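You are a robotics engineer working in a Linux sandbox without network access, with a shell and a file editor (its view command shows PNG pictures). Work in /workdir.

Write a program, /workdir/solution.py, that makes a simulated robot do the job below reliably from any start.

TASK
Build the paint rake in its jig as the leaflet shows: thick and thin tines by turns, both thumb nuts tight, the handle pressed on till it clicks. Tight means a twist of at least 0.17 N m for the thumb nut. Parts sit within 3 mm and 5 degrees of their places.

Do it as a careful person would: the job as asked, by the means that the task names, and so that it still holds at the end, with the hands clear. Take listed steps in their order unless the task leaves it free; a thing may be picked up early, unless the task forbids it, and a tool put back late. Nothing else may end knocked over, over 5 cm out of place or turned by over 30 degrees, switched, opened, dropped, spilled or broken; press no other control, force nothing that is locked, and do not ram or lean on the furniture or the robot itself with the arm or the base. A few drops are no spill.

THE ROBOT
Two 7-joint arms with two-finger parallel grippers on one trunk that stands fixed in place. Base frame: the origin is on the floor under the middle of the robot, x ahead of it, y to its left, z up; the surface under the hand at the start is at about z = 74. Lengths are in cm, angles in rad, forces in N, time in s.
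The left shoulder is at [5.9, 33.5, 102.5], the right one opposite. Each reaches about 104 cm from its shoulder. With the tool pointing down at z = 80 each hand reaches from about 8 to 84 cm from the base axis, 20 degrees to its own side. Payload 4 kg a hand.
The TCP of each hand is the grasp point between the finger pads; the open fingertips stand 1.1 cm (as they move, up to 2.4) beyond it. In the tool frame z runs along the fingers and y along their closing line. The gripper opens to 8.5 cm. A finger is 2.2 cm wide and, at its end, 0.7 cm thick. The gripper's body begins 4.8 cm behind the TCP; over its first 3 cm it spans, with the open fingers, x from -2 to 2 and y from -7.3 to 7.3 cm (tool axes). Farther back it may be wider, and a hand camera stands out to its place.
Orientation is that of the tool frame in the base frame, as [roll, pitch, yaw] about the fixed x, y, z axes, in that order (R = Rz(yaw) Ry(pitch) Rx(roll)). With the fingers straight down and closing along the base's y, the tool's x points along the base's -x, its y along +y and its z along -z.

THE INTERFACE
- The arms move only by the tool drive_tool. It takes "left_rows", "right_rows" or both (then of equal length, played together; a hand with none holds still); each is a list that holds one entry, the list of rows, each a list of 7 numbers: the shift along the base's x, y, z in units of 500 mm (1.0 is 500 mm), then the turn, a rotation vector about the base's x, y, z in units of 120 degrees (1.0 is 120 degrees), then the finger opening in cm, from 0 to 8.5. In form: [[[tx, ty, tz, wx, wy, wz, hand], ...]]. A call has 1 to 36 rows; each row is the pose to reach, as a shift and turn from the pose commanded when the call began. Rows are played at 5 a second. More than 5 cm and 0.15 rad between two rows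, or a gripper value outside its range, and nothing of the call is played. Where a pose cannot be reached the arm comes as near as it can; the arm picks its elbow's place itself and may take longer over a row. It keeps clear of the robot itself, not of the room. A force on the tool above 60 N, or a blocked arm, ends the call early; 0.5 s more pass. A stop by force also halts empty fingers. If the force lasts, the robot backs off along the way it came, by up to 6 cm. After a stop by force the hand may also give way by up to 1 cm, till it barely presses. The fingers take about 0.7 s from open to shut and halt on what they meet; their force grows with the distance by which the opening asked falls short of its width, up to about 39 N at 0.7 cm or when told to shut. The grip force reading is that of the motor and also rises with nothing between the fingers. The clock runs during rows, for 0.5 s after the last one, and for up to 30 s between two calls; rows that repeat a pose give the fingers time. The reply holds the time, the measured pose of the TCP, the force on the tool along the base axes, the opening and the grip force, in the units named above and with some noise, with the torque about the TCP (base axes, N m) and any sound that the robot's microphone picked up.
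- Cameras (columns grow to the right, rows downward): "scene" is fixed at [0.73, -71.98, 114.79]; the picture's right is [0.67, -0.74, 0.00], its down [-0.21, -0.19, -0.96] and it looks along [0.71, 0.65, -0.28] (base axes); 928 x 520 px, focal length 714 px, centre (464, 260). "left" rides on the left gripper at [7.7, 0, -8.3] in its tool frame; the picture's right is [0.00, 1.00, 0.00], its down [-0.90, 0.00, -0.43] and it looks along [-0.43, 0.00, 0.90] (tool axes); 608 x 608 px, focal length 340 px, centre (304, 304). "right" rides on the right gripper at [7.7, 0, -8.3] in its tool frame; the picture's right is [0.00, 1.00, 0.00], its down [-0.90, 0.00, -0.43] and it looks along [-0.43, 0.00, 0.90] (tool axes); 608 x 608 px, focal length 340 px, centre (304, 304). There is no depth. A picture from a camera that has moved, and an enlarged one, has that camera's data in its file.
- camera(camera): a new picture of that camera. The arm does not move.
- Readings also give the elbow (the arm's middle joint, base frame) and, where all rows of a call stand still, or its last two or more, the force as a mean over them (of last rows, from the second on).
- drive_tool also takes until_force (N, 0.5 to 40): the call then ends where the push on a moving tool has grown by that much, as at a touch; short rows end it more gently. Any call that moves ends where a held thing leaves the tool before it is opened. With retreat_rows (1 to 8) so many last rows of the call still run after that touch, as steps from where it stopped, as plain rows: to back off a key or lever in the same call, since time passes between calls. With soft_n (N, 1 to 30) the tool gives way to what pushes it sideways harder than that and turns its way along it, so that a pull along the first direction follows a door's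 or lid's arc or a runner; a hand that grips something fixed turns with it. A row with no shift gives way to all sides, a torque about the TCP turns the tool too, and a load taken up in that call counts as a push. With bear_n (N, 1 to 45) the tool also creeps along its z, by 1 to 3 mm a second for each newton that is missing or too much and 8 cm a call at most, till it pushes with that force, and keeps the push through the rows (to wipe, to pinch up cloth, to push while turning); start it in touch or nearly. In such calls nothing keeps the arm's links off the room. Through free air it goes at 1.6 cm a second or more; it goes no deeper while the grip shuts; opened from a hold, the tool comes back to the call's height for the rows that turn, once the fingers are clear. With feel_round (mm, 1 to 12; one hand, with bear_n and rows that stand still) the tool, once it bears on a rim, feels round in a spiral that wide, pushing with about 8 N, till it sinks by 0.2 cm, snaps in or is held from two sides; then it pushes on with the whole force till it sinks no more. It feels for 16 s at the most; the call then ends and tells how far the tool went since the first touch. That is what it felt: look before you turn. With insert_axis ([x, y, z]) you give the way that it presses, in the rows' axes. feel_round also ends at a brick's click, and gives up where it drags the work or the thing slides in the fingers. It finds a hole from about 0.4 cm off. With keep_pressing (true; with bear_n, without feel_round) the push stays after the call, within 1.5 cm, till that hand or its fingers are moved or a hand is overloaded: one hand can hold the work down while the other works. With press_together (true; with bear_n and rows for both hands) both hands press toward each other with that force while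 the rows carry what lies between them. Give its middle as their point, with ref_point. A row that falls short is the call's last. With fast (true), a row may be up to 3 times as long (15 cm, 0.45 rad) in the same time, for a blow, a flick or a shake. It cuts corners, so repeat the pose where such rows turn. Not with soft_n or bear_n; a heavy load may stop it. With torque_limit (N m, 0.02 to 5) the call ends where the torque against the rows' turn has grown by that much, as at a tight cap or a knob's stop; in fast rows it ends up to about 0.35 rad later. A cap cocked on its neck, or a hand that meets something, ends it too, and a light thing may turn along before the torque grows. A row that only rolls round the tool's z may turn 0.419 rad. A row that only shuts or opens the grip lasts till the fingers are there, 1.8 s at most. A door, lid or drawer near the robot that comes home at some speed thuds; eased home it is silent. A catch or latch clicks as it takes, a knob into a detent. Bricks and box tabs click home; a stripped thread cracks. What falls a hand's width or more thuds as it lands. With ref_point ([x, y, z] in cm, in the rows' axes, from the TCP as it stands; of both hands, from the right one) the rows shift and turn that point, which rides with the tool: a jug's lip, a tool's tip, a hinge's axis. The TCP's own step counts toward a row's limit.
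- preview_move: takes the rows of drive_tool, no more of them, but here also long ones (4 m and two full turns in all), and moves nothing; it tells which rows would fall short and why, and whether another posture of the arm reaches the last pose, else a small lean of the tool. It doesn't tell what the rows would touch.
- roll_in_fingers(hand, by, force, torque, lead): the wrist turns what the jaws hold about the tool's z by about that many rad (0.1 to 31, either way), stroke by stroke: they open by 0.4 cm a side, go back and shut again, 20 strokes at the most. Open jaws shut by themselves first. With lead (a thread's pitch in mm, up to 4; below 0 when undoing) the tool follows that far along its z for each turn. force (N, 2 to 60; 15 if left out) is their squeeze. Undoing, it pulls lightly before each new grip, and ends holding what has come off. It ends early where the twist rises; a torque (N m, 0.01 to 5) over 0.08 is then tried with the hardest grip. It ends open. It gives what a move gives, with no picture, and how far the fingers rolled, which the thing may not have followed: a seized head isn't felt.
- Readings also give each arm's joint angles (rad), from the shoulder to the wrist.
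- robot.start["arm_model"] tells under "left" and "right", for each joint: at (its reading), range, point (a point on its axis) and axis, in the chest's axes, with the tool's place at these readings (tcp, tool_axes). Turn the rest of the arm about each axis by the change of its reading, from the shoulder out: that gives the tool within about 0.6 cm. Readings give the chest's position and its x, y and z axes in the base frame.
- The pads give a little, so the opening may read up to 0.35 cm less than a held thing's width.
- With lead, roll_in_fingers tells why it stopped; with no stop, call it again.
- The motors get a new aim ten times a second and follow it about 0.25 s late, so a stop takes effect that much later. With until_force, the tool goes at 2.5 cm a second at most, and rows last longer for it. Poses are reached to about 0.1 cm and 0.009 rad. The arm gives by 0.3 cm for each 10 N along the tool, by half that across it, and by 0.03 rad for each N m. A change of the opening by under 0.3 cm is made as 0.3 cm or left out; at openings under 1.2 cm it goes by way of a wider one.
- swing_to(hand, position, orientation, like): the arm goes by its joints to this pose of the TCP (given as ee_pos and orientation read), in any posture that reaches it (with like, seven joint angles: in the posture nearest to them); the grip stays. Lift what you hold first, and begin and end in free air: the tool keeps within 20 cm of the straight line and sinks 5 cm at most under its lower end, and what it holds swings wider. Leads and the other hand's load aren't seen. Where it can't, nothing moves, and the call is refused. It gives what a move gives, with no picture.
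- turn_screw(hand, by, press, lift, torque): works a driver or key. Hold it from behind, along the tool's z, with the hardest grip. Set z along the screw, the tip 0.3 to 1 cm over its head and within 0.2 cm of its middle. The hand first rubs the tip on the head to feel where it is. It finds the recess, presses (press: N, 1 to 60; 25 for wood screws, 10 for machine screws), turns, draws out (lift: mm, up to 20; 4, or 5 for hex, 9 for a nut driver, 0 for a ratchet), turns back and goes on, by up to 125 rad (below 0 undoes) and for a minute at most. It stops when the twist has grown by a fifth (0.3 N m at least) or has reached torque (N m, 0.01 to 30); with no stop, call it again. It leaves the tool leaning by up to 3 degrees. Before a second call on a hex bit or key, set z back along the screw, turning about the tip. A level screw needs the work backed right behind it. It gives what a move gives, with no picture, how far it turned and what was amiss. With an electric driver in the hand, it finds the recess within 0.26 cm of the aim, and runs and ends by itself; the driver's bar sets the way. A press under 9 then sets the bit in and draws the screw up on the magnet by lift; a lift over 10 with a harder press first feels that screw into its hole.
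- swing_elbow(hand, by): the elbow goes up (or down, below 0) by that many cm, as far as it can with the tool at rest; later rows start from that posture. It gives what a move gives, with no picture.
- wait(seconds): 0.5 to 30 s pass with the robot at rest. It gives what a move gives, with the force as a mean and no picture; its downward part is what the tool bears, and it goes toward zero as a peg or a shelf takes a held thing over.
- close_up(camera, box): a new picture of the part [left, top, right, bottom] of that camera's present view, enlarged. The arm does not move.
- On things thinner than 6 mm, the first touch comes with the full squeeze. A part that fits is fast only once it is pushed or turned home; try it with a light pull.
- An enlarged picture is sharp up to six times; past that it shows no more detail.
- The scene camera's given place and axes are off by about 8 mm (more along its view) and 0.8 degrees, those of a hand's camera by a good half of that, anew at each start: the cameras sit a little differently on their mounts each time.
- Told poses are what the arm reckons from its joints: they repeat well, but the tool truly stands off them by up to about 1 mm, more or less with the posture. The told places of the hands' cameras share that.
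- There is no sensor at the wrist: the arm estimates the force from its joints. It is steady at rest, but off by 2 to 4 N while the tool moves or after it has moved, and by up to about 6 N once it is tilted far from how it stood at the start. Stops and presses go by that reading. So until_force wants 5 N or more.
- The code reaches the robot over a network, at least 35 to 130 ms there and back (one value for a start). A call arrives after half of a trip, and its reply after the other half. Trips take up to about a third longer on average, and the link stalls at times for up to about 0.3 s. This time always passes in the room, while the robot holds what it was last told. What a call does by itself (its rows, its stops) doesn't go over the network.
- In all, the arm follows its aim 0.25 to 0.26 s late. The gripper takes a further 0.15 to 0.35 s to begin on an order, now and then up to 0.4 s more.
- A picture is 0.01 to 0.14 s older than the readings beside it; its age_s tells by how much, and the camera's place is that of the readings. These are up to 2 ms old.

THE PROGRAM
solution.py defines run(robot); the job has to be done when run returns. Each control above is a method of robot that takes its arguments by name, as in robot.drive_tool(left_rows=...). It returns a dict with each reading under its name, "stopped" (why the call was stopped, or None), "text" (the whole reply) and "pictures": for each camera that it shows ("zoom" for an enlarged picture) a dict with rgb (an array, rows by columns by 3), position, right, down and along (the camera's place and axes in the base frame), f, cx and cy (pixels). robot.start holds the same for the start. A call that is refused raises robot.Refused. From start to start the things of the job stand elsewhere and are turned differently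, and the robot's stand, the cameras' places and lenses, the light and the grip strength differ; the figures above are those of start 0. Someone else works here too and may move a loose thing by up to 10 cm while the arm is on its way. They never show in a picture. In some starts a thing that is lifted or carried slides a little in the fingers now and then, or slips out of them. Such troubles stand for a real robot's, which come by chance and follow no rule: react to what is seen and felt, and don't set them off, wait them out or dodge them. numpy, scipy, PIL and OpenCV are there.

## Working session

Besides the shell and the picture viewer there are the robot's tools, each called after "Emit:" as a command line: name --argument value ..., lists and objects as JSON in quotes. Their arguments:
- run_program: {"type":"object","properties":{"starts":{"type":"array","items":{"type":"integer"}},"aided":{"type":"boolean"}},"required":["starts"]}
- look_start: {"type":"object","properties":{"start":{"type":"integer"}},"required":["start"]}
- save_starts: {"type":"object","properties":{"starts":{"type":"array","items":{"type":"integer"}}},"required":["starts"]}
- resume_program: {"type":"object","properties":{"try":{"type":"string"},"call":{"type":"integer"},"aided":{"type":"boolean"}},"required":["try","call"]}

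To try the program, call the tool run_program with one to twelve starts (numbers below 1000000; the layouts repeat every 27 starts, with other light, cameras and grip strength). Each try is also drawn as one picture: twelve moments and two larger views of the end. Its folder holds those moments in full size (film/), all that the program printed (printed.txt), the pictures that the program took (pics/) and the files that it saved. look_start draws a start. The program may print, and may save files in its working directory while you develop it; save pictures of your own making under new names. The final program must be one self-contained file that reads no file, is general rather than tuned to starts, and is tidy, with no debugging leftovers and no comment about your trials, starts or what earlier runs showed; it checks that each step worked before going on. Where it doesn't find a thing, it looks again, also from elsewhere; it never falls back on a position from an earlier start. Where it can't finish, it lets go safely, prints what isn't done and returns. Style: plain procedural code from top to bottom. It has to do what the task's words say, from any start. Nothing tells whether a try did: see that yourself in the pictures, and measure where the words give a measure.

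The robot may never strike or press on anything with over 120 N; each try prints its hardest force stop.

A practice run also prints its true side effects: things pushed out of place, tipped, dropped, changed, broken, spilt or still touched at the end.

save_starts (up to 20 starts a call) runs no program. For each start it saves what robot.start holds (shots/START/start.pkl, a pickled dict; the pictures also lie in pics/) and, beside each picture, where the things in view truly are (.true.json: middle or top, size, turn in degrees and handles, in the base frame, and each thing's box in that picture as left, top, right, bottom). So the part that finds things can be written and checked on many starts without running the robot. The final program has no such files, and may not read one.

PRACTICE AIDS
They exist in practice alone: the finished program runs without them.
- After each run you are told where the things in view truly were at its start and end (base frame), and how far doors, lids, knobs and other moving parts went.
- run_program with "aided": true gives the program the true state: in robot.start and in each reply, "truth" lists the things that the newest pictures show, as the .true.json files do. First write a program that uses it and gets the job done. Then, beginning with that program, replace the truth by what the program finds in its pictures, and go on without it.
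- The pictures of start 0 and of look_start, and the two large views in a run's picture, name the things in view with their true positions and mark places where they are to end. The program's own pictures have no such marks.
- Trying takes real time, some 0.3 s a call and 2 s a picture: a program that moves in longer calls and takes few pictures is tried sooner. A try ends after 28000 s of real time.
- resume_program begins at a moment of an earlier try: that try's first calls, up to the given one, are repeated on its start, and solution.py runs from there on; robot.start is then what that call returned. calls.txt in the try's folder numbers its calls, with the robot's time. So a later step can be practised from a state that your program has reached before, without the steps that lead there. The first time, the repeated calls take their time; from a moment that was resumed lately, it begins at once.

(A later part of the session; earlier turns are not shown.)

```bash
cd /workdir; cat src/00_head.py src/10_motion.py src/20_camera.py
```

```text
"""Build the paint rake in its jig: spine, thick tines, thin tines, clamp bar, thumb nuts, handle."""

import cv2
import numpy as np
from scipy import ndimage
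from scipy.optimize import least_squares
from scipy.spatial.transform import Rotation


# ---------------------------------------------------------------- small helpers

UP = np.array([0.0, 0.0, 1.0])
HANDS = ("left", "right")
SIDE = {"left": 1, "right": -1}
OTHER = {"left": "right", "right": "left"}


class Trouble(Exception):
    """A step could not be finished."""


class Mishap(Exception):
    """One go at a step failed; the step is begun again."""


def unit(v):
    v = np.asarray(v, float)
    return v / np.linalg.norm(v, axis=-1, keepdims=True)


def flat(v):
    return np.array([v[0], v[1], 0.0])


def at_height(p, z):
    return np.array([p[0], p[1], z])


def heading(angle):
    return np.array([np.cos(angle), np.sin(angle), 0.0])


def bearing(v):
    return np.arctan2(v[1], v[0])


def wrap(angle):
    return (angle + np.pi) % (2 * np.pi) - np.pi


def turn(vector):
    return Rotation.from_rotvec(vector).as_matrix()


def turn_between(r_from, r_to):
    return Rotation.from_matrix(r_to @ r_from.T).as_rotvec()


def swing(a, b):
    """The shortest turn that takes the unit vector a to b, as a rotation vector."""
    axis = np.cross(a, b)
    size = np.linalg.norm(axis)
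    return axis / size * np.arctan2(size, np.dot(a, b)) if size > 1e-9 else np.zeros(3)


def frame(x, z):
    """Right-handed axes with the given z and with x as near to the given one as may be."""
    z = unit(z)
    y = unit(np.cross(z, x))
    return np.column_stack([np.cross(y, z), y, z])


def pointing(yaw, z=-UP):
    """Tool axes: straight down with the camera's side toward yaw, then leant to point along z."""
    return turn(swing(-UP, unit(z))) @ frame(heading(yaw), -UP)


def leaning(toward, angle):
    """The direction that leans from straight down toward a bearing."""
    return heading(toward) * np.sin(angle) - UP * np.cos(angle)


# ---------------------------------------------------------------- the arms

WRIST_LENGTH = 31.0     # from the TCP back to the wrist's middle
ARM_REACH = 72.0        # from the shoulder to the wrist, with a margin
TWIST_LIMIT = 2.85      # of the last joint, with a margin

robot = None
now = {}                # the newest readings
asked = {}              # the opening that each hand was last told
shoulder = {}
things = []             # all that is known on the table
held = {}               # for a hand that holds something: the thing, and its place and axes in the tool frame


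def take_readings(readings):
    now.update({name: value for name, value in readings.items() if name != "pictures"})
    for hand, (thing, grip_p, grip_r) in held.items():
        p, r = tool(hand)
        thing.update(p=p + r @ grip_p, r=r @ grip_r)


def call(control, **arguments):
    reply = getattr(robot, control)(**arguments)
    take_readings(reply)
    if control!='camera' and control!='close_up': trace(control,arguments,reply) #D
    for hand in list(held):
        if "left the tool" in (reply["stopped"] or "") or opening(hand) < 0.2:
            raise Mishap("the %s slipped out of the fingers" % held.pop(hand)[0]["kind"])
    return reply


def tool(hand):
    return np.array(now[hand + "_ee_pos"], float), Rotation.from_euler("xyz", now[hand + "_orientation"]).as_matrix()


def opening(hand):
    return now[hand + "_opening"]


def force(hand):
    return np.array(now[hand + "_ft_force"], float)


def fingertips(gap):
    """How far the fingertips stand beyond the TCP at this opening."""
    return np.interp(gap, [0, 1.2, 2.5, 4, 6, 7.5, 8.5], [2.4, 2.39, 2.33, 2.17, 1.83, 1.43, 1.1])


def stretch(hand, p, r):
    return np.linalg.norm(p - WRIST_LENGTH * r[:, 2] - shoulder[hand])


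def twist(hand, p, r):
    """The tool's roll, counted from the posture in which the last joint is at mid-range."""
    arm = p - WRIST_LENGTH * r[:, 2] - shoulder[hand]
    across = np.cross(UP, arm)
    neutral = frame(np.cross(r[:, 2], across), r[:, 2])
    return np.arctan2(-r[:, 0] @ neutral[:, 1], r[:, 0] @ neutral[:, 0])


def reachable(hand, p, r):
    return stretch(hand, p, r) < ARM_REACH and abs(twist(hand, p, r)) < TWIST_LIMIT


def row(shift, rotation, gap):
    return [*(np.asarray(shift) / 50), *(np.asarray(rotation) / np.radians(120)), float(gap)]


def drive(hand, shift=(0, 0, 0), rotation=(0, 0, 0), step=3.0, rest=0, **options):
    """One straight move from the pose last commanded, in rows of at most step cm."""
    shift, rotation = np.array(shift, float), np.array(rotation, float)
    n = min(int(max(np.linalg.norm(shift) / step, np.linalg.norm(rotation) / 0.12)) + 1, 36 - rest)
    rows = [row(shift * k, rotation * k, asked[hand]) for k in np.minimum(np.arange(1, n + rest + 1) / n, 1)]
    return call("drive_tool", **{hand + "_rows": [rows]}, **options)


def set_fingers(hand, gap):
    asked[hand] = gap
    drive(hand)
    for _ in range(4):
        before = opening(hand)
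        if abs(before - gap) < 0.2:
            break
        drive(hand)
        if abs(opening(hand) - before) < 0.05:
            break
    return opening(hand)


def path_between(hand, p0, r0, p, r, step):
    """Poses on a straight line to (p, r), rolling the way that keeps the last joint in range."""
    start = twist(hand, p0, r0)
    if np.allclose(r0, tool(hand)[1], atol=0.05):
        joint = -SIDE[hand] * now[hand + "_joint angles"][6]
        start = joint + wrap(start - joint)
    lean = swing(r0[:, 2], r[:, 2])
    roll = -turn_between(turn(lean) @ r0, r) @ r[:, 2]
    if np.linalg.norm(lean) > 0.05 or abs(roll) > 0.3:
        angle = start
        for k in np.linspace(0, 1, 21)[1:]:
            rk = turn(lean * k) @ r0 @ turn(-UP * roll * k)
            angle += wrap(twist(hand, p0 + (p - p0) * k, rk) - angle)
        roll -= 2 * np.pi * np.round(angle / (2 * np.pi))
    n = int(max(np.linalg.norm(p - p0) / step, (np.linalg.norm(lean) + abs(roll)) / 0.14)) + 1
    return [(p0 + (p - p0) * k, turn(lean * k) @ r0 @ turn(-UP * roll * k)) for k in np.arange(1, n + 1) / n]


def go(hand, p, r=None, gap=None, step=4.0):
    """Move the tool straight to a pose; tells whether it got there."""
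    p = np.asarray(p, float)
    r = tool(hand)[1] if r is None else r
    if gap is not None:
        asked[hand] = gap
    poses = [tool(hand)] + path_between(hand, *tool(hand), p, r, step)
    for first in range(0, len(poses) - 1, 20):
        p0, r0 = poses[first]
        rows = [row(pk - p0, turn_between(r0, rk), asked[hand]) for pk, rk in poses[first + 1:first + 21]]
        if call("drive_tool", **{hand + "_rows": [rows]})["stopped"]:
            return False
    p1, r1 = tool(hand)
    return np.linalg.norm(p1 - p) < 0.6 and np.linalg.norm(turn_between(r1, r)) < 0.05


def settle(hand, p, r, points=((0, 0, 0),), within=0.05, tries=8):
    """Nudge the tool till the given points of its frame are where the pose (p, r) has them."""
    points = np.array(points, float)
    for k in range(tries + 1):
        p1, r1 = tool(hand)
        miss = np.linalg.norm(((p1 - p) + points @ (r1 - r).T) * [1, 1, 0.4], axis=1).max()
        if miss < within * (1 + 0.08 * k) or k == tries:
            return miss
        rotation = turn_between(r1, r)
        middle = points.mean(axis=0)
        gain = 1.0 if miss > 0.2 else 0.7
        drive(hand, gain * (p + r @ middle - p1 - turn(rotation) @ r1 @ middle), gain * rotation)


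# ---------------------------------------------------------------- the hand cameras

CAMERA_PLACE = np.array([7.7, 0.0, -8.3])       # in the tool frame
PICTURE = 608
mount = {hand: np.zeros(6) for hand in HANDS}   # shift and turn of each camera from where it is said to be
told_mount = {}                                 # each camera's told place and axes on the tool, and the told places' bias
table = {"z": 74.0}
table_tint = {}                                 # the table's colour as each camera sees it


def gripper_boxes(gap):
    """The gripper's shape in the tool frame, as rows of [low corner, high corner]."""
    tip, half = fingertips(gap), gap / 2
    finger = [((-1.1, half, tip - 3.8), (1.1, half + 0.75, tip)),
              ((-1.1, half + 0.7, tip - 3.8), (1.1, half + 1.5, tip - 0.9)),
              ((-1.4, half, tip - 6.5), (1.4, half + 3.1, tip - 3.3)),
              ((-2.0, half + 0.3, -9.0), (2.0, 6.4 + gap / 9, tip - 5.6))]
    mirrored = [((lo[0], -hi[1], lo[2]), (hi[0], -lo[1], hi[2])) for lo, hi in finger]
    body = [((-2.0, -4.5, -9.0), (2.0, 4.5, -4.8)), ((-3.8, -4.5, -15.0), (3.8, 4.5, -7.0))]
    return np.array(finger + mirrored + body)


def aim_view(view, offset):
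    """Set a view's place and axes from the told ones and the camera's offset on its mount."""
    view["at"] = view["told_at"] + view["told_axes"] @ offset[:3]
    view["axes"] = view["told_axes"] @ turn(offset[3:])
    return view


def as_view(hand, shot):
    """A picture with its camera's pose. That pose is newer than the arm's last readings, so it replaces them."""
    view = {"hand": hand, "rgb": shot["rgb"], "f": shot["f"], "middle": np.array([shot["cx"], shot["cy"]]) - 0.5,
            "told_at": np.array(shot["position"], float), "blurred": {},
            "told_axes": Rotation.from_matrix(np.column_stack([shot["right"], shot["down"], shot["along"]])).as_matrix()}
    if hand in told_mount:
        place, axes, bias = told_mount[hand]
        view["told_at"] -= bias
        r = view["told_axes"] @ axes.T
        take_readings({hand + "_ee_pos": view["told_at"] - r @ place,
                       hand + "_orientation": Rotation.from_matrix(r).as_euler("xyz")})
    view.update(tool=tool(hand), gap=opening(hand))
    return aim_view(view, mount[hand])


def tie_to_tool(hand, views):
    """Split the told camera places into a place on the tool and a level bias, and take the bias off."""
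    terms = np.vstack([np.hstack([view["tool"][1], np.eye(3)[:, :2]]) for view in views])
    solved = np.linalg.lstsq(terms, np.concatenate([view["told_at"] - view["tool"][0] for view in views]), rcond=None)[0]
    axes = Rotation.from_matrix([view["tool"][1].T @ view["told_axes"] for view in views]).mean().as_matrix()
    told_mount[hand] = solved[:3], axes, flat(solved[3:])
    for view in views:
        view["told_at"] -= flat(solved[3:])
        aim_view(view, mount[hand])


def picture(hand):
    return as_view(hand, call("camera", camera=hand)["pictures"][hand])


def enlarged(hand, points, margin=1.0):
    """A picture of the part of the view that holds these points."""
    p, r = tool(hand)
    place, axes, _ = told_mount[hand]
    view = aim_view({"told_at": p + r @ place, "told_axes": r @ axes, "middle": PICTURE / 2,
                     "f": robot.start["pictures"][hand]["f"]}, mount[hand])
    points = np.atleast_2d(points)
    depth = np.maximum(depth_of(view, points), 3)
    uv = np.clip(project(view, points), 0, PICTURE)
    half = int(max(np.ptp(uv, axis=0).max() / 2 + margin * view["f"] / depth.min(), PICTURE / 12 + 1))
    if half > 0.42 * PICTURE:
        return picture(hand)
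    u, v = np.clip((uv.min(axis=0) + uv.max(axis=0)) / 2, half, PICTURE - half).astype(int).tolist()
    return as_view(hand, call("close_up", camera=hand, box=[u - half, v - half, u + half, v + half])["pictures"]["zoom"])


def depth_of(view, points):
    return (points - view["at"]) @ view["axes"][:, 2]


def project(view, points):
    q = (points - view["at"]) @ view["axes"]
    return q[..., :2] / np.maximum(q[..., 2:], 0.5) * view["f"] + view["middle"]


def rays(view, uv):
    flat_uv = (uv - view["middle"]) / view["f"]
    return unit(np.concatenate([flat_uv, np.ones_like(flat_uv[..., :1])], axis=-1) @ view["axes"].T)


def in_sight(view, points, margin=0.1):
    """Which points lie inside the picture and are not hidden by the gripper."""
    uv = project(view, points)
    seen = (depth_of(view, points) > 3) & (uv > 3).all(axis=-1) & (uv < PICTURE - 4).all(axis=-1)
    p, r = view["tool"]
    eye = (view["at"] - p) @ r
    line = ((points - view["at"]) @ r).astype(np.float32) + 1e-6
    for low, high in gripper_boxes(view["gap"]):
        a, b = (low - margin - eye) / line, (high + margin - eye) / line
        enter, leave = np.minimum(a, b).max(axis=-1), np.maximum(a, b).min(axis=-1)
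        seen &= (enter > leave) | (enter > 1) | (leave < 0)
    return seen


def blurred(view, sigma):
    sigma = round(sigma, 1)
    if sigma not in view["blurred"]:
        view["blurred"][sigma] = cv2.GaussianBlur(view["rgb"].astype(np.float32), (0, 0), sigma)
    return view["blurred"][sigma]


def sample(view, uv, sigma=0.7):
    uv = uv.astype(np.float32)
    return cv2.remap(blurred(view, sigma), uv[..., 0], uv[..., 1], cv2.INTER_LINEAR, borderMode=cv2.BORDER_REPLICATE)


def level_grid(middle, half, step):
    ticks = np.arange(-half, half + 1) * step
    x, y = np.meshgrid(ticks, ticks)
    return np.dstack([x, y, np.zeros_like(x)]) + middle


def viewpoint(hand, target, distance, yaw, z=-UP, slant=0.25):
    """A tool pose that has the target at that distance from the camera, slant rad off the tool's axis."""
    sight = np.array([-np.sin(slant), 0, np.cos(slant)])
    outward = bearing(target - shoulder[hand])
    for lean in np.arange(0, 0.9, 0.05):
        r = turn(swing(-UP, leaning(outward, lean))) @ pointing(yaw, z)
        p = target - r @ (CAMERA_PLACE + distance * sight)
        if stretch(hand, p, r) < ARM_REACH - 3:
            break
    return p, r


def match_patch(view, template, point, reach, least):
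    """Where in the view a level patch round the point looks like the template, or None."""
    step = 0.07
    area = sample(view, project(view, level_grid(point, len(template) // 2 + reach, step)))
    score = cv2.matchTemplate(area, template, cv2.TM_CCOEFF_NORMED)
    v, u = np.unravel_index(score.argmax(), score.shape)
    if score[v, u] < least or min(u, v) == 0 or max(u, v) == 2 * reach:
        return None
    q = score[v - 1:v + 2, u - 1:u + 2].astype(float)
    slope = np.array([q[1, 2] - q[1, 0], q[2, 1] - q[0, 1]]) / 2
    mixed = (q[2, 2] + q[0, 0] - q[0, 2] - q[2, 0]) / 4
    curve = np.array([[q[1, 2] + q[1, 0] - 2 * q[1, 1], mixed], [mixed, q[2, 1] + q[0, 1] - 2 * q[1, 1]]])
    if np.linalg.eigvalsh(curve)[1] > -0.003:
        return None
    shift = np.array([u, v]) - reach - np.linalg.solve(curve, slope)
    return project(view, point + np.append(shift * step, 0))


def landmarks(views, middle):
    """Corners and spots near table height, each with the view that shows it."""
    grid = level_grid(middle, 300, 0.1)
    marks = []
    for view in views[::2]:
        grey = cv2.GaussianBlur(sample(view, project(view, grid)).mean(axis=2), (0, 0), 1.2)
        mask = cv2.erode(in_sight(view, grid).astype(np.uint8), np.ones((21, 21)))
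        corners = cv2.goodFeaturesToTrack(grey, 70, 0.01, 12, mask=mask, blockSize=9)
        for u, v in [] if corners is None else corners[:, 0].astype(int):
            if all(np.linalg.norm(grid[v, u] - point) > 1 for point, _ in marks):
                marks.append((grid[v, u], view))
    return marks


def calibrate(hand, views, middle):
    """Find how the camera sits on its mount from landmarks seen in several views; gives the landmarks."""
    marks = landmarks(views, middle)
    offset = mount[hand].copy()
    for reach, least in ((22, 0.85), (6, 0.93), (3, 0.95)):
        uv, weight = np.zeros((len(marks), len(views), 2)), np.zeros((len(marks), len(views)))
        seen = [in_sight(view, np.array([point for point, _ in marks]), 0.4) for view in views]
        for i, (point, source) in enumerate(marks):
            template = sample(source, project(source, level_grid(point, 11, 0.07)))
            for k, view in enumerate(views):
                found = match_patch(view, template, point, reach, least) if seen[k][i] else None
                if found is not None:
                    uv[i, k], weight[i, k] = found, 1
        good = weight.sum(axis=1) >= 3
        if good.sum() < 10:
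            return None
        uv, weight, marks = uv[good], weight[good], [mark for mark, keep in zip(marks, good) if keep]

        def misses(trial):
            eyes = np.array([aim_view(view, trial)["at"] for view in views])
            lines = np.stack([rays(view, uv[:, k]) for k, view in enumerate(views)], axis=1)
            across = (np.eye(3) - lines[..., :, None] * lines[..., None, :]) * weight[..., None, None]
            points = np.linalg.solve(across.sum(axis=1), (across @ eyes[..., None]).sum(axis=1))[..., 0]
            return np.cross(points[:, None] - eyes, lines), points

        for scale in (0.2, 0.05, 0.03):
            offset = least_squares(lambda trial: misses(trial)[0][weight > 0].ravel(), offset, loss="cauchy",
                                   f_scale=scale, x_scale=[1, 1, 1, 0.02, 0.02, 0.02]).x
            miss, points = misses(offset)
            miss = np.linalg.norm(miss, axis=2)
            weight = (weight > 0) / (1 + (miss / (3 * scale)) ** 2)
        marks = [(point, source) for point, (_, source) in zip(points, marks)]
    if np.median(miss[weight > 0]) > 0.05:
        return None
    mount[hand] = offset
    return points
```

```bash
cd /workdir; cat src/22_shapes.py src/23_fit.py src/24_search.py src/25_survey.py
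```

```text
# ---------------------------------------------------------------- the shapes of the parts
# A shape is a table of edge points (place, tangent, the two faces' normals, smooth or sharp)
# and a list of solids (low corner, high corner, round or square), both in the part's own frame.

def block(low, high):
    low, high, axes = np.array(low, float), np.array(high, float), np.eye(3)
    edges = []
    for i, j, k in ((0, 1, 2), (1, 2, 0), (2, 0, 1)):
        n = int(2.5 * np.sqrt(high[i] - low[i]) + (high[i] - low[i]) / 3) + 1
        for along in low[i] + (np.arange(n) + 0.5) / n * (high[i] - low[i]):
            for a, side_j in ((low[j], -1), (high[j], 1)):
                for b, side_k in ((low[k], -1), (high[k], 1)):
                    point = along * axes[i] + a * axes[j] + b * axes[k]
                    edges.append([*point, *axes[i], *(side_j * axes[j]), *(side_k * axes[k]), 0])
    return {"edges": np.array(edges), "solids": [(low, high, False)]}


def rim(x, radius, z, first, second, smooth=False):
    """Edge points of a level circle between two faces, whose normals are given as (outward, upward)."""
    edges = []
    for out in map(heading, np.linspace(0, 2 * np.pi, int(18 + 16 * radius), endpoint=False)):
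        edges.append([*([x, 0, z] + radius * out), *np.cross(UP, out),
                      *(first[0] * out + first[1] * UP), *(second[0] * out + second[1] * UP), smooth])
    return edges


def hole(x, radius, z, facing):
    return {"edges": np.array(rim(x, radius, z, (0, facing), (0, facing))), "solids": []}


def lathe(x, profile):
    """A turned shape about an upright axis; the profile lists (radius, z) from the bottom up."""
    profile = np.array(profile, float)
    slopes = unit(np.diff(profile, axis=0))
    normals = np.vstack([(0, -1), slopes[:, ::-1] * [1, -1], (0, 1)])
    edges, solids = [], []
    for (radius, z), below, above in zip(profile, normals, normals[1:]):
        edges += rim(x, radius, z, below, above, smooth=below[0] * above[0] != 0)
    for start, end, slope, normal in zip(profile, profile[1:], slopes, normals[1:]):
        radius, length = min(start[0], end[0]), end[1] - start[1]
        if length < 0.3:
            continue
        solids.append((np.array([x - radius, -radius, start[1]]), np.array([x + radius, radius, end[1]]), True))
        n = int(length / 0.3) + 1
        for radius, z in start + np.outer((np.arange(n) + 0.5) / n, end - start):
            for angle in np.arange(36) * np.pi / 18:
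                out, before, after = heading(angle), heading(angle - np.pi / 36), heading(angle + np.pi / 36)
                edges.append([*([x, 0, z] + radius * out), *(slope[0] * out + slope[1] * UP),
                              *(normal[0] * before + normal[1] * UP), *(normal[0] * after + normal[1] * UP), 1])
    return {"edges": np.array(edges), "solids": solids}


def joined(*pieces):
    return {"edges": np.vstack([piece["edges"] for piece in pieces if len(piece["edges"])]),
            "solids": [solid for piece in pieces for solid in piece["solids"]]}


def jig_post(end):
    def piece(low, high):
        return block(*np.sort(np.array([low, high]) * [end, 1, 1], axis=0))

    def wall(low, high):
        edges = piece(low, high)["edges"]
        return {"edges": edges[edges[:, 2] == POCKET_TOP], "solids": piece(low, high)["solids"]}

    return joined(piece((9.27, -2.18, 1.1), (12.72, 2.18, POCKET_FLOOR)),
                  wall((9.7, 1.55, POCKET_FLOOR), (11.88, 2.2, POCKET_TOP)),
                  wall((9.7, -2.2, POCKET_FLOOR), (11.88, -1.55, POCKET_TOP)),
                  wall((12.08, -2.2, POCKET_FLOOR), (12.72, 2.2, POCKET_TOP)))


def tine(radius):
    return lathe(0, [(0.09, -4.0), (radius, -3.1), (radius, 0), (0.62, 0), (0.62, 0.93), (0.565, 1.0)])


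POCKET_FLOOR, POCKET_TOP = 5.8, 6.6
STUDS = (-10.2, 10.2)
HOLES = {"thick": (-7.2, -2.4, 2.4, 7.2), "thin": (-4.8, 0.0, 4.8)}
BORE = {"thick": 0.385, "thin": 0.23}
SHAPES = {
    "jig": joined(block((-13.48, -3.96, 0.1), (13.48, 3.96, 1.1)), jig_post(1), jig_post(-1)),
    "spine": joined(block((-11.78, -1.29, 0), (11.78, 1.29, 1.4)),
                    *[lathe(x, [(0.28, 1.4), (0.28, 4.4), (0.205, 4.5)]) for x in STUDS],
                    *[hole(x, BORE[kind], z, facing) for kind in HOLES for x in HOLES[kind]
                      for z, facing in ((0, -1), (1.4, 1))]),
    "thick": tine(0.358),
    "thin": tine(0.204),
    "clamp": joined(block((-11.77, -1.28, 0.02), (11.77, 1.28, 0.99)), lathe(0, [(0.39, 1.0), (0.39, 2.29), (0.28, 2.4)]),
                    *[hole(x, 0.39, z, facing) for x in STUDS for z, facing in ((0, -1), (1.0, 1))]),
    "nut": joined(lathe(0, [(1.158, 0), (1.235, 0.085), (1.235, 1.115), (1.158, 1.2)]), hole(0, 0.333, 0, -1), hole(0, 0.333, 1.2, 1)),
    "handle": joined(lathe(0, [(1.38, 0), (1.38, 1.7), (1.05, 2.65), (1.33, 4.3), (1.33, 7.1), (0.97, 7.8)]),
                     hole(0, 0.55, 0, -1)),
    "board": block((-13, -10, 0), (13, 10, 0.9)),
    "rack": joined(block((-11, -8.5, 0), (11, 8.5, 0.9)), dict(block((-9.4, -5, 0.9), (9.4, 5, 5.1)), edges=[])),
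    "leaflet": block((-21.5, 0, 0), (21.5, 8, 28.2)),
}


def part(kind, p, r):
    return {"kind": kind, "p": np.array(p, float), "r": r, "score": 0.0}


def place_of(thing, points):
    """Points of a thing's own frame, in the base frame."""
    return thing["p"] + np.asarray(points, float) @ thing["r"].T


def own(thing, points):
    return (points - thing["p"]) @ thing["r"]


# ---------------------------------------------------------------- fitting a shape to pictures

FREE = (3, 3, 3, 0.5, 0.5, 0.5)                 # how far a pose may be off: along and about three axes
ON_TABLE = (3, 3, 0.1, 0.003, 0.003, 0.5)


def hidden_by(thing, eye, points):
    """Which points the thing hides from the eye."""
    eye, lines = own(thing, eye), (points - eye) @ thing["r"] + 1e-9
    hidden = np.zeros(len(points), bool)
    for low, high, is_round in SHAPES[thing["kind"]]["solids"]:
        a, b = (low + 0.02 - eye) / lines, (high - 0.02 - eye) / lines
        enter, leave = np.minimum(a, b).max(axis=1), np.maximum(a, b).min(axis=1)
        if is_round:
            offset, run = (eye - (low + high) / 2)[:2], lines[:, :2]
            length = (run ** 2).sum(axis=1)
            nearest = -run @ offset / length
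            chord = nearest ** 2 - (offset @ offset - ((high[0] - low[0]) / 2 - 0.02) ** 2) / length
            half = np.sign(chord) * np.sqrt(abs(chord))
            enter, leave = np.maximum(enter, nearest - half), np.minimum(leave, nearest + half)
        hidden |= (enter < leave) & (enter < 1) & (leave > 0)
    return hidden


def visible_edges(thing, view, others):
    """The thing's edge points that the view shows, and their tangents."""
    edges = SHAPES[thing["kind"]]["edges"]
    sight = own(thing, view["at"]) - edges[:, :3]
    first, second = (sight * edges[:, 6:9]).sum(axis=1) > 0, (sight * edges[:, 9:12]).sum(axis=1) > 0
    edges = edges[np.where(edges[:, 12] > 0, first != second, first | second)]
    points, tangents = place_of(thing, edges[:, :3]), edges[:, 3:6] @ thing["r"].T
    seen = in_sight(view, points, 0.05) & (abs((unit(points - view["at"]) * tangents).sum(axis=1)) < 0.97)
    for other in [thing, *others] if seen.any() else []:
        seen &= ~hidden_by(other, view["at"], points)
    return points[seen], tangents[seen]


def edge_profiles(thing, view, others, reach):
    """For each visible edge point: how it moves with the pose, and the picture's edges across it (cm)."""
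    points, tangents = visible_edges(thing, view, others)
    if len(points) < 4:
        return None
    normals = unit(np.cross(tangents, points - view["at"]))
    uv = project(view, points)
    along = unit(project(view, points + 0.01 * tangents) - uv)
    across = along[:, ::-1] * [1, -1]
    scale = ((project(view, points + 0.01 * normals) - uv) * across).sum(axis=1) / 0.01
    pixel = 1 / np.median(abs(scale))
    step = max(reach, 4 * pixel) / 12
    offsets = np.arange(-14, 15) * step
    line = uv[:, None] + (scale[:, None] * offsets)[..., None] * across[:, None]
    sigma = float(np.clip(np.round(1.4 * step / pixel) / 2, 0.7, 2.5))
    colour = sum(sample(view, line + shift * sigma * along[:, None], sigma) for shift in (-2, 0, 2)) / 3
    change = (colour[:, 2:] - colour[:, :-2]) / (colour.mean(axis=1, keepdims=True) + 20)
    grey = change.mean(axis=2, keepdims=True)
    strength = np.sqrt(grey[..., 0] ** 2 + 2 * ((change - grey) ** 2).sum(axis=2)) * max(sigma, 1.2) * pixel / step
    before, here, after = strength[:, :-2], strength[:, 1:-1], strength[:, 2:]
    peak = (here > before) & (here >= after)
    places = offsets[2:-2] + step * np.where(peak, (after - before) / (2 * (2 * here - before - after) + 1e-9), 0)
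    rival = ndimage.maximum_filter1d(here, 2 * int(max(4 * pixel / step, 4)) + 1, axis=1)
    return (np.hstack([normals, np.cross(points - thing["p"], normals)]), places,
            peak * here ** 2 / (here ** 2 + 0.05 ** 2 + (0.3 * rival) ** 2), np.full(len(points), 0.012 + 0.4 * pixel))


def best_leap(motion, places, strength, stiffness, axes, reach):
    """Of many trial changes of the pose, the one that brings most edge points near an edge."""
    extent = (motion ** 2).mean(axis=0).reshape(2, 3).sum(axis=1).repeat(3) * [1, 1, 1, 8, 8, 8]
    spread = np.linalg.inv(stiffness + np.diag(extent) / (0.45 * reach) ** 2)
    nearness = np.zeros((len(motion), 31), np.float32)
    point, peak = np.nonzero(strength * (abs(places) < 1.2 * reach))
    nearness[point, np.round(places[point, peak] / (0.1 * reach)).astype(int) + 15] = strength[point, peak]
    nearness = cv2.GaussianBlur(nearness, (9, 1), 1.5)
    directions = np.kron(np.eye(2), axes).T
    batches = [np.random.default_rng(0).normal(size=(200, 6)) @ np.linalg.cholesky(spread).T]
    batches += [np.outer(np.linspace(-3, 3, 25), d / np.sqrt(d @ np.linalg.solve(spread, d))) for d in directions] * 2
    change = np.zeros(6)
    for batch in batches:
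        trials = np.vstack([change, change + batch])
        tick = np.round(trials @ motion.T / (0.1 * reach)).clip(-15, 15).astype(int) + 15
        change = trials[(nearness[np.arange(len(motion)), tick].sum(axis=1) - (trials @ stiffness * trials).sum(axis=1) / 4).argmax()]
    return change


def fit(thing, views, reach, slack=FREE, axes=np.eye(3), others=()):
    """The thing moved so that its edges lie on those in the views, with the share that do as its score.

    Edges are sought within reach cm; slack says how far the pose may be off along and about the axes."""
    start, thing = thing, dict(thing, score=0.0)
    stiffness = np.kron(np.eye(2), axes) @ np.diag(np.array(slack, float) ** -2) @ np.kron(np.eye(2), axes.T)
    for reach in [r for r in (reach, reach / 2, reach / 4) if r > 0.15] + [0.12, 0.1]:
        found = [f for f in (edge_profiles(thing, view, others, reach) for view in views) if f]
        if not found:
            return dict(start, score=0.0)
        motion, places, strength, noise = (np.concatenate(column) for column in zip(*found))
        so_far = np.concatenate([thing["p"] - start["p"], turn_between(start["r"], thing["r"])])
        change = best_leap(motion, places, strength, stiffness, thing["r"], reach) if reach > 0.15 else np.zeros(6)
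        each = np.arange(len(places))
        for width in reach * np.array([0.4, 0.4, 0.3, 0.3, 0.2, 0.2]):
            spread = np.hypot(width, noise)
            appeal = strength / (1 + ((places - (motion @ change)[:, None]) / spread[:, None]) ** 2) ** 2
            best = appeal.argmax(axis=1)
            weight = appeal[each, best] / spread ** 2 / 4
            change = np.linalg.solve(motion.T * weight @ motion + stiffness,
                                     motion.T * weight @ places[each, best] - stiffness @ so_far)
        thing.update(p=thing["p"] + change[:3], r=turn(change[3:]) @ thing["r"])
    close = abs(places - (motion @ change)[:, None]) < 2 * noise[:, None] + 0.01
    thing.update(score=(strength * close).max(axis=1).sum() / (len(places) + 5), count=len(places))
    return thing


# ---------------------------------------------------------------- finding things by colour and outline

# How each kind looks from above: length and width of its footprint, the height of its middle over the table,
# and the bounds of its colour against the table's (log red/green, log green/blue, log brightness).
LOOKS = {
    "jig": (27, 8, 1.0, (-9, -0.9, -9), (-0.27, -0.15, 0.3)),
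    "board": (26, 20, 0.9, (-0.09, -0.02, 0.13), (0.05, 0.3, 9)),
    "rack": (22, 17, 0.9, (-0.09, -0.02, 0.13), (0.07, 0.4, 9)),
    "leaflet": (42, 3, 1.0, (-0.3, -0.35, 0.1), (-0.1, -0.1, 9)),
    "spine": (23.6, 2.4, 1.6, (0.045, 0.05, -0.9), (0.35, 0.6, 9)),
    "clamp": (23.6, 2.4, 1.4, (-0.07, -9, -9), (9, -0.5, 9)),
    "handle": (7.8, 2.6, 2.0, (0.1, -0.03, -1.2), (0.6, 0.7, 0.05)),
    "nut": (2.4, 2.4, 1.5, (-0.32, -0.37, -9), (0.08, 0.25, -0.3)),
    "thick": (1.2, 1.2, 6.1, (-0.15, 0.33, -1), (0.3, 9, 9)),
    "thin": (1.2, 1.2, 6.1, (-0.3, -0.35, -0.5), (-0.08, -0.08, 9)),
}
CELL = 0.25
GOOD_FIT, SURE_FIT = 0.5, 0.74


def tint(colour):
    red, green, blue = np.moveaxis(np.log(colour + 4), -1, 0)
    return np.stack([red - green, green - blue, (red + green + blue) / 3], axis=-1)


def tint_picture(view):
    """The view's colours against the table's, with nan where the gripper is in the way."""
    if "tint" not in view:
        colours = tint(blurred(view, 1.0)) - table_tint[view["hand"]]
        pixels = np.dstack(np.meshgrid(*[np.arange(1.5, PICTURE, 4)] * 2))
        colours[~in_sight(view, view["at"] + 30 * rays(view, pixels)).repeat(4, axis=0).repeat(4, axis=1)] = np.nan
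        bare = colours[np.hypot(colours[..., 0], colours[..., 1]) < 0.04]
        view["tint"] = colours - np.float32([0, 0, np.median(bare[:, 2]) if len(bare) > 5000 else 0])
    return view["tint"]


def top_view(views, grid):
    """The colours that most of the views see at the points of a level grid."""
    layers = np.sort([cv2.remap(tint_picture(view), project(view, grid).astype(np.float32), None, cv2.INTER_NEAREST,
                                borderValue=(np.nan,) * 3) for view in views], axis=0)
    count = np.isfinite(layers).sum(axis=0, keepdims=True)
    return np.nan_to_num(np.take_along_axis(layers, count // 2, 0) + np.take_along_axis(layers, (count - 1) // 2, 0))[0] / 2


def likeness(colours, look):
    low, high = look[3:]
    return np.clip(0.5 + np.minimum(colours - low, high - colours) / [0.05, 0.08, 0.2], 0, 1).prod(axis=-1)


def colour_share(thing, views, others):
    """How much of the thing, as the views show it, has its kind's colour."""
    low, high, _ = SHAPES[thing["kind"]]["solids"][-1 if thing["kind"] in BORE else 0]
    points = place_of(thing, low + np.random.default_rng(0).uniform(0.2, 0.8, (40, 3)) * (high - low))
    shares = []
    for view in views:
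        seen = in_sight(view, points, 0.4)
        for other in others:
            seen &= ~hidden_by(other, view["at"], points)
        u, v = project(view, points[seen]).round().astype(int).T
        shares += list(likeness(tint_picture(view)[v, u], LOOKS[thing["kind"]]))
    return np.nansum(shares) / (len(shares) + 5)


def spots(kind, views, middle, radius, look):
    """Places and bearings where a patch has the kind's colour and footprint, the likeliest first."""
    length, width, height = look[:3]
    grid = level_grid(at_height(middle, table["z"] + height), int(radius / CELL), CELL)
    like = likeness(top_view(views, grid), look)
    border = 1.0 if length < 3 else 1.5
    offsets = level_grid(np.zeros(3), int((np.hypot(length, width) / 2 + 2 * border) / CELL), CELL)
    yaws = np.arange(0, np.pi, 1.2 / length) if length > width else [0.0]
    scores = []
    for yaw in yaws:
        u, v = abs(offsets @ heading(yaw)), abs(offsets @ heading(yaw + np.pi / 2))
        outside = np.maximum(u - length / 2, v - width / 2) if length > width else np.hypot(u, v) - width / 2
        inner, ring = outside < 0, (outside > 0.3) & (outside < 0.3 + border)
        scores.append(cv2.filter2D(like, -1, inner / inner.sum() - ring / ring.sum(), borderType=cv2.BORDER_CONSTANT))
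    score, yaw = np.max(scores, axis=0), np.take(yaws, np.argmax(scores, axis=0))
    peaks = (score == ndimage.maximum_filter(score, int(min(width, 6) / CELL) + 4)) & (score > 0.2)
    order = np.argsort(-score[peaks])
    return list(zip(grid[peaks][order], yaw[peaks][order]))


def resting_poses(kind, point, yaw):
    """The ways in which a part may lie with its middle at the point."""
    level = turn(UP * yaw)
    if kind in ("jig", "board", "rack"):
        return [part(kind, at_height(point, table["z"]), level)]
    if kind in ("spine", "clamp"):
        turns = [level @ turn([roll, 0, 0]) for roll in (0, 1.57, -1.57, 1.9, -1.9)]
    elif kind == "nut":
        turns = [level] + [turn(heading(a) * tilt) for tilt, step in ((0.7, 1.05), (1.57, 0.8)) for a in np.arange(0, 6.2, step)]
    elif kind == "handle":
        turns = [frame(UP, end * heading(yaw)) for end in (1, -1)]
    else:
        return [part(kind, point - UP, level)]
    middle = {"spine": 0.7, "clamp": 0.5, "nut": 0.6, "handle": 3.9}[kind]
    return [part(kind, point - 0.3 * UP - middle * r[:, 2], r) for r in turns]


def search(kind, views, middle, radius, others, count=1):
    """The best fitting things of a kind within the radius, at most count of them."""
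    slack = ON_TABLE if kind in ("jig", "board", "rack", "thick", "thin") else FREE
    found = []
    for point, yaw in spots(kind, views, middle, radius, LOOKS[kind])[:count + 5]:
        near = [other for other in others if np.linalg.norm(other["p"] - point) < 30]
        fits = []
        for guess in resting_poses(kind, point, yaw):
            fits.append(fit(guess, views, 0.6 if LOOKS[kind][0] < 3 else 1.2, slack, others=near))
            if fits[-1]["score"] > SURE_FIT:
                break
        best = fit(max(fits, key=lambda thing: thing["score"]), views, 0.5, slack, others=near)
        if DEBUG: print('   ',kind,point,round(yaw,2),np.array([f['score'] for f in fits]),round(best['score'],2),round(colour_share(best,views,near),2)) #D
        alone = all(np.linalg.norm(best["p"] - thing["p"]) > 1.1 for thing in found + near if thing["kind"] == kind)
        if best["score"] > GOOD_FIT and alone and colour_share(best, views, near) > 0.45:
            found.append(best)
        if sum(thing["score"] > SURE_FIT for thing in found) == count:
            break
    return sorted(found, key=lambda thing: -thing["score"])[:count]


def find_leaflet(views):
    """The leaflet, which leans back from the long white line of its foot."""
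    for point, yaw in spots("leaflet", views, np.array([75, 0, 0]), 45, LOOKS["leaflet"]):
        if abs(np.cos(yaw)) < 0.6:
            level = turn(UP * (yaw - np.pi))
            return [part("leaflet", at_height(point - 1.5 * level[:, 1], table["z"]), level @ turn([-0.3, 0, 0]))]
    return []
DEBUG=0 #D


# ---------------------------------------------------------------- first look round

def park(hand):
    p = tool(hand)[0]
    if p[2] < 96:
        go(hand, at_height(p, 98))
    go(hand, [38, 40 * SIDE[hand], 102], pointing(-SIDE[hand] * np.pi / 2))


def tour(hand, shift):
    """Pictures of this hand's half of the table from many sides; y and bearings are those of the right hand."""
    stops = [(62, -30, 36, 140, 0, 0), (52, -14, 30, 90, 0, 0), (58, -4, 38, 60, 60, 20), (68, -26, 38, 0, 0, 22),
             (56, -22, 28, -60, 0, 0), (58, -16, 32, -110, 30, 20), (60, -34, 34, -30, -70, 24),
             (48, -12, 30, 20, 170, 14), (64, -22, 34, 110, -30, 24)]
    mirror = -SIDE[hand]
    views = []
    for x, y, distance, yaw, toward, lean in stops:
        yaw, toward, lean = np.radians([yaw * mirror, toward * mirror, lean])
        target = np.array([x - shift, y * mirror, table["z"]])
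        go(hand, *viewpoint(hand, target, distance, yaw, leaning(toward, lean), 0.15), gap=8.5)
        views.append(picture(hand))
    return views


def survey():
    """Set up both cameras and find everything on the table."""
    park("left")
    views, marks = [], []
    for hand in ("right", "left"):
        own_views = tour(hand, 0)
        tie_to_tool(hand, own_views)
        for shift in (4, 8, None):
            points = calibrate(hand, own_views, np.array([57, 18 * SIDE[hand], table["z"] + 0.3]))
            if points is not None:
                break
            if shift is None:
                raise Trouble("the %s camera finds too few landmarks" % hand)
            own_views += tour(hand, shift)
        park(hand)
        grid = level_grid(np.array([55, 15 * SIDE[hand], table["z"]]), 35, 0.8)
        table_tint[hand] = np.median(np.vstack([tint(sample(view, project(view, grid)))[in_sight(view, grid)]
                                                for view in own_views]), axis=0)
        views += own_views
        marks += list(points[:, 2])
    table["z"] = np.median([z for z in marks if abs(z - table["z"]) < 0.5])
    things.extend(find_leaflet(views))
    for kind in ("board", "rack", "jig", "clamp", "spine", "handle", "nut"):
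        things.extend(search(kind, views, np.array([62, -8, 0]), 55, things, 2 if kind == "nut" else 1))
    for rack in all_of("rack"):
        for kind in HOLES:
            things.extend(search(kind, views, rack["p"], 12, things, len(HOLES[kind])))
```

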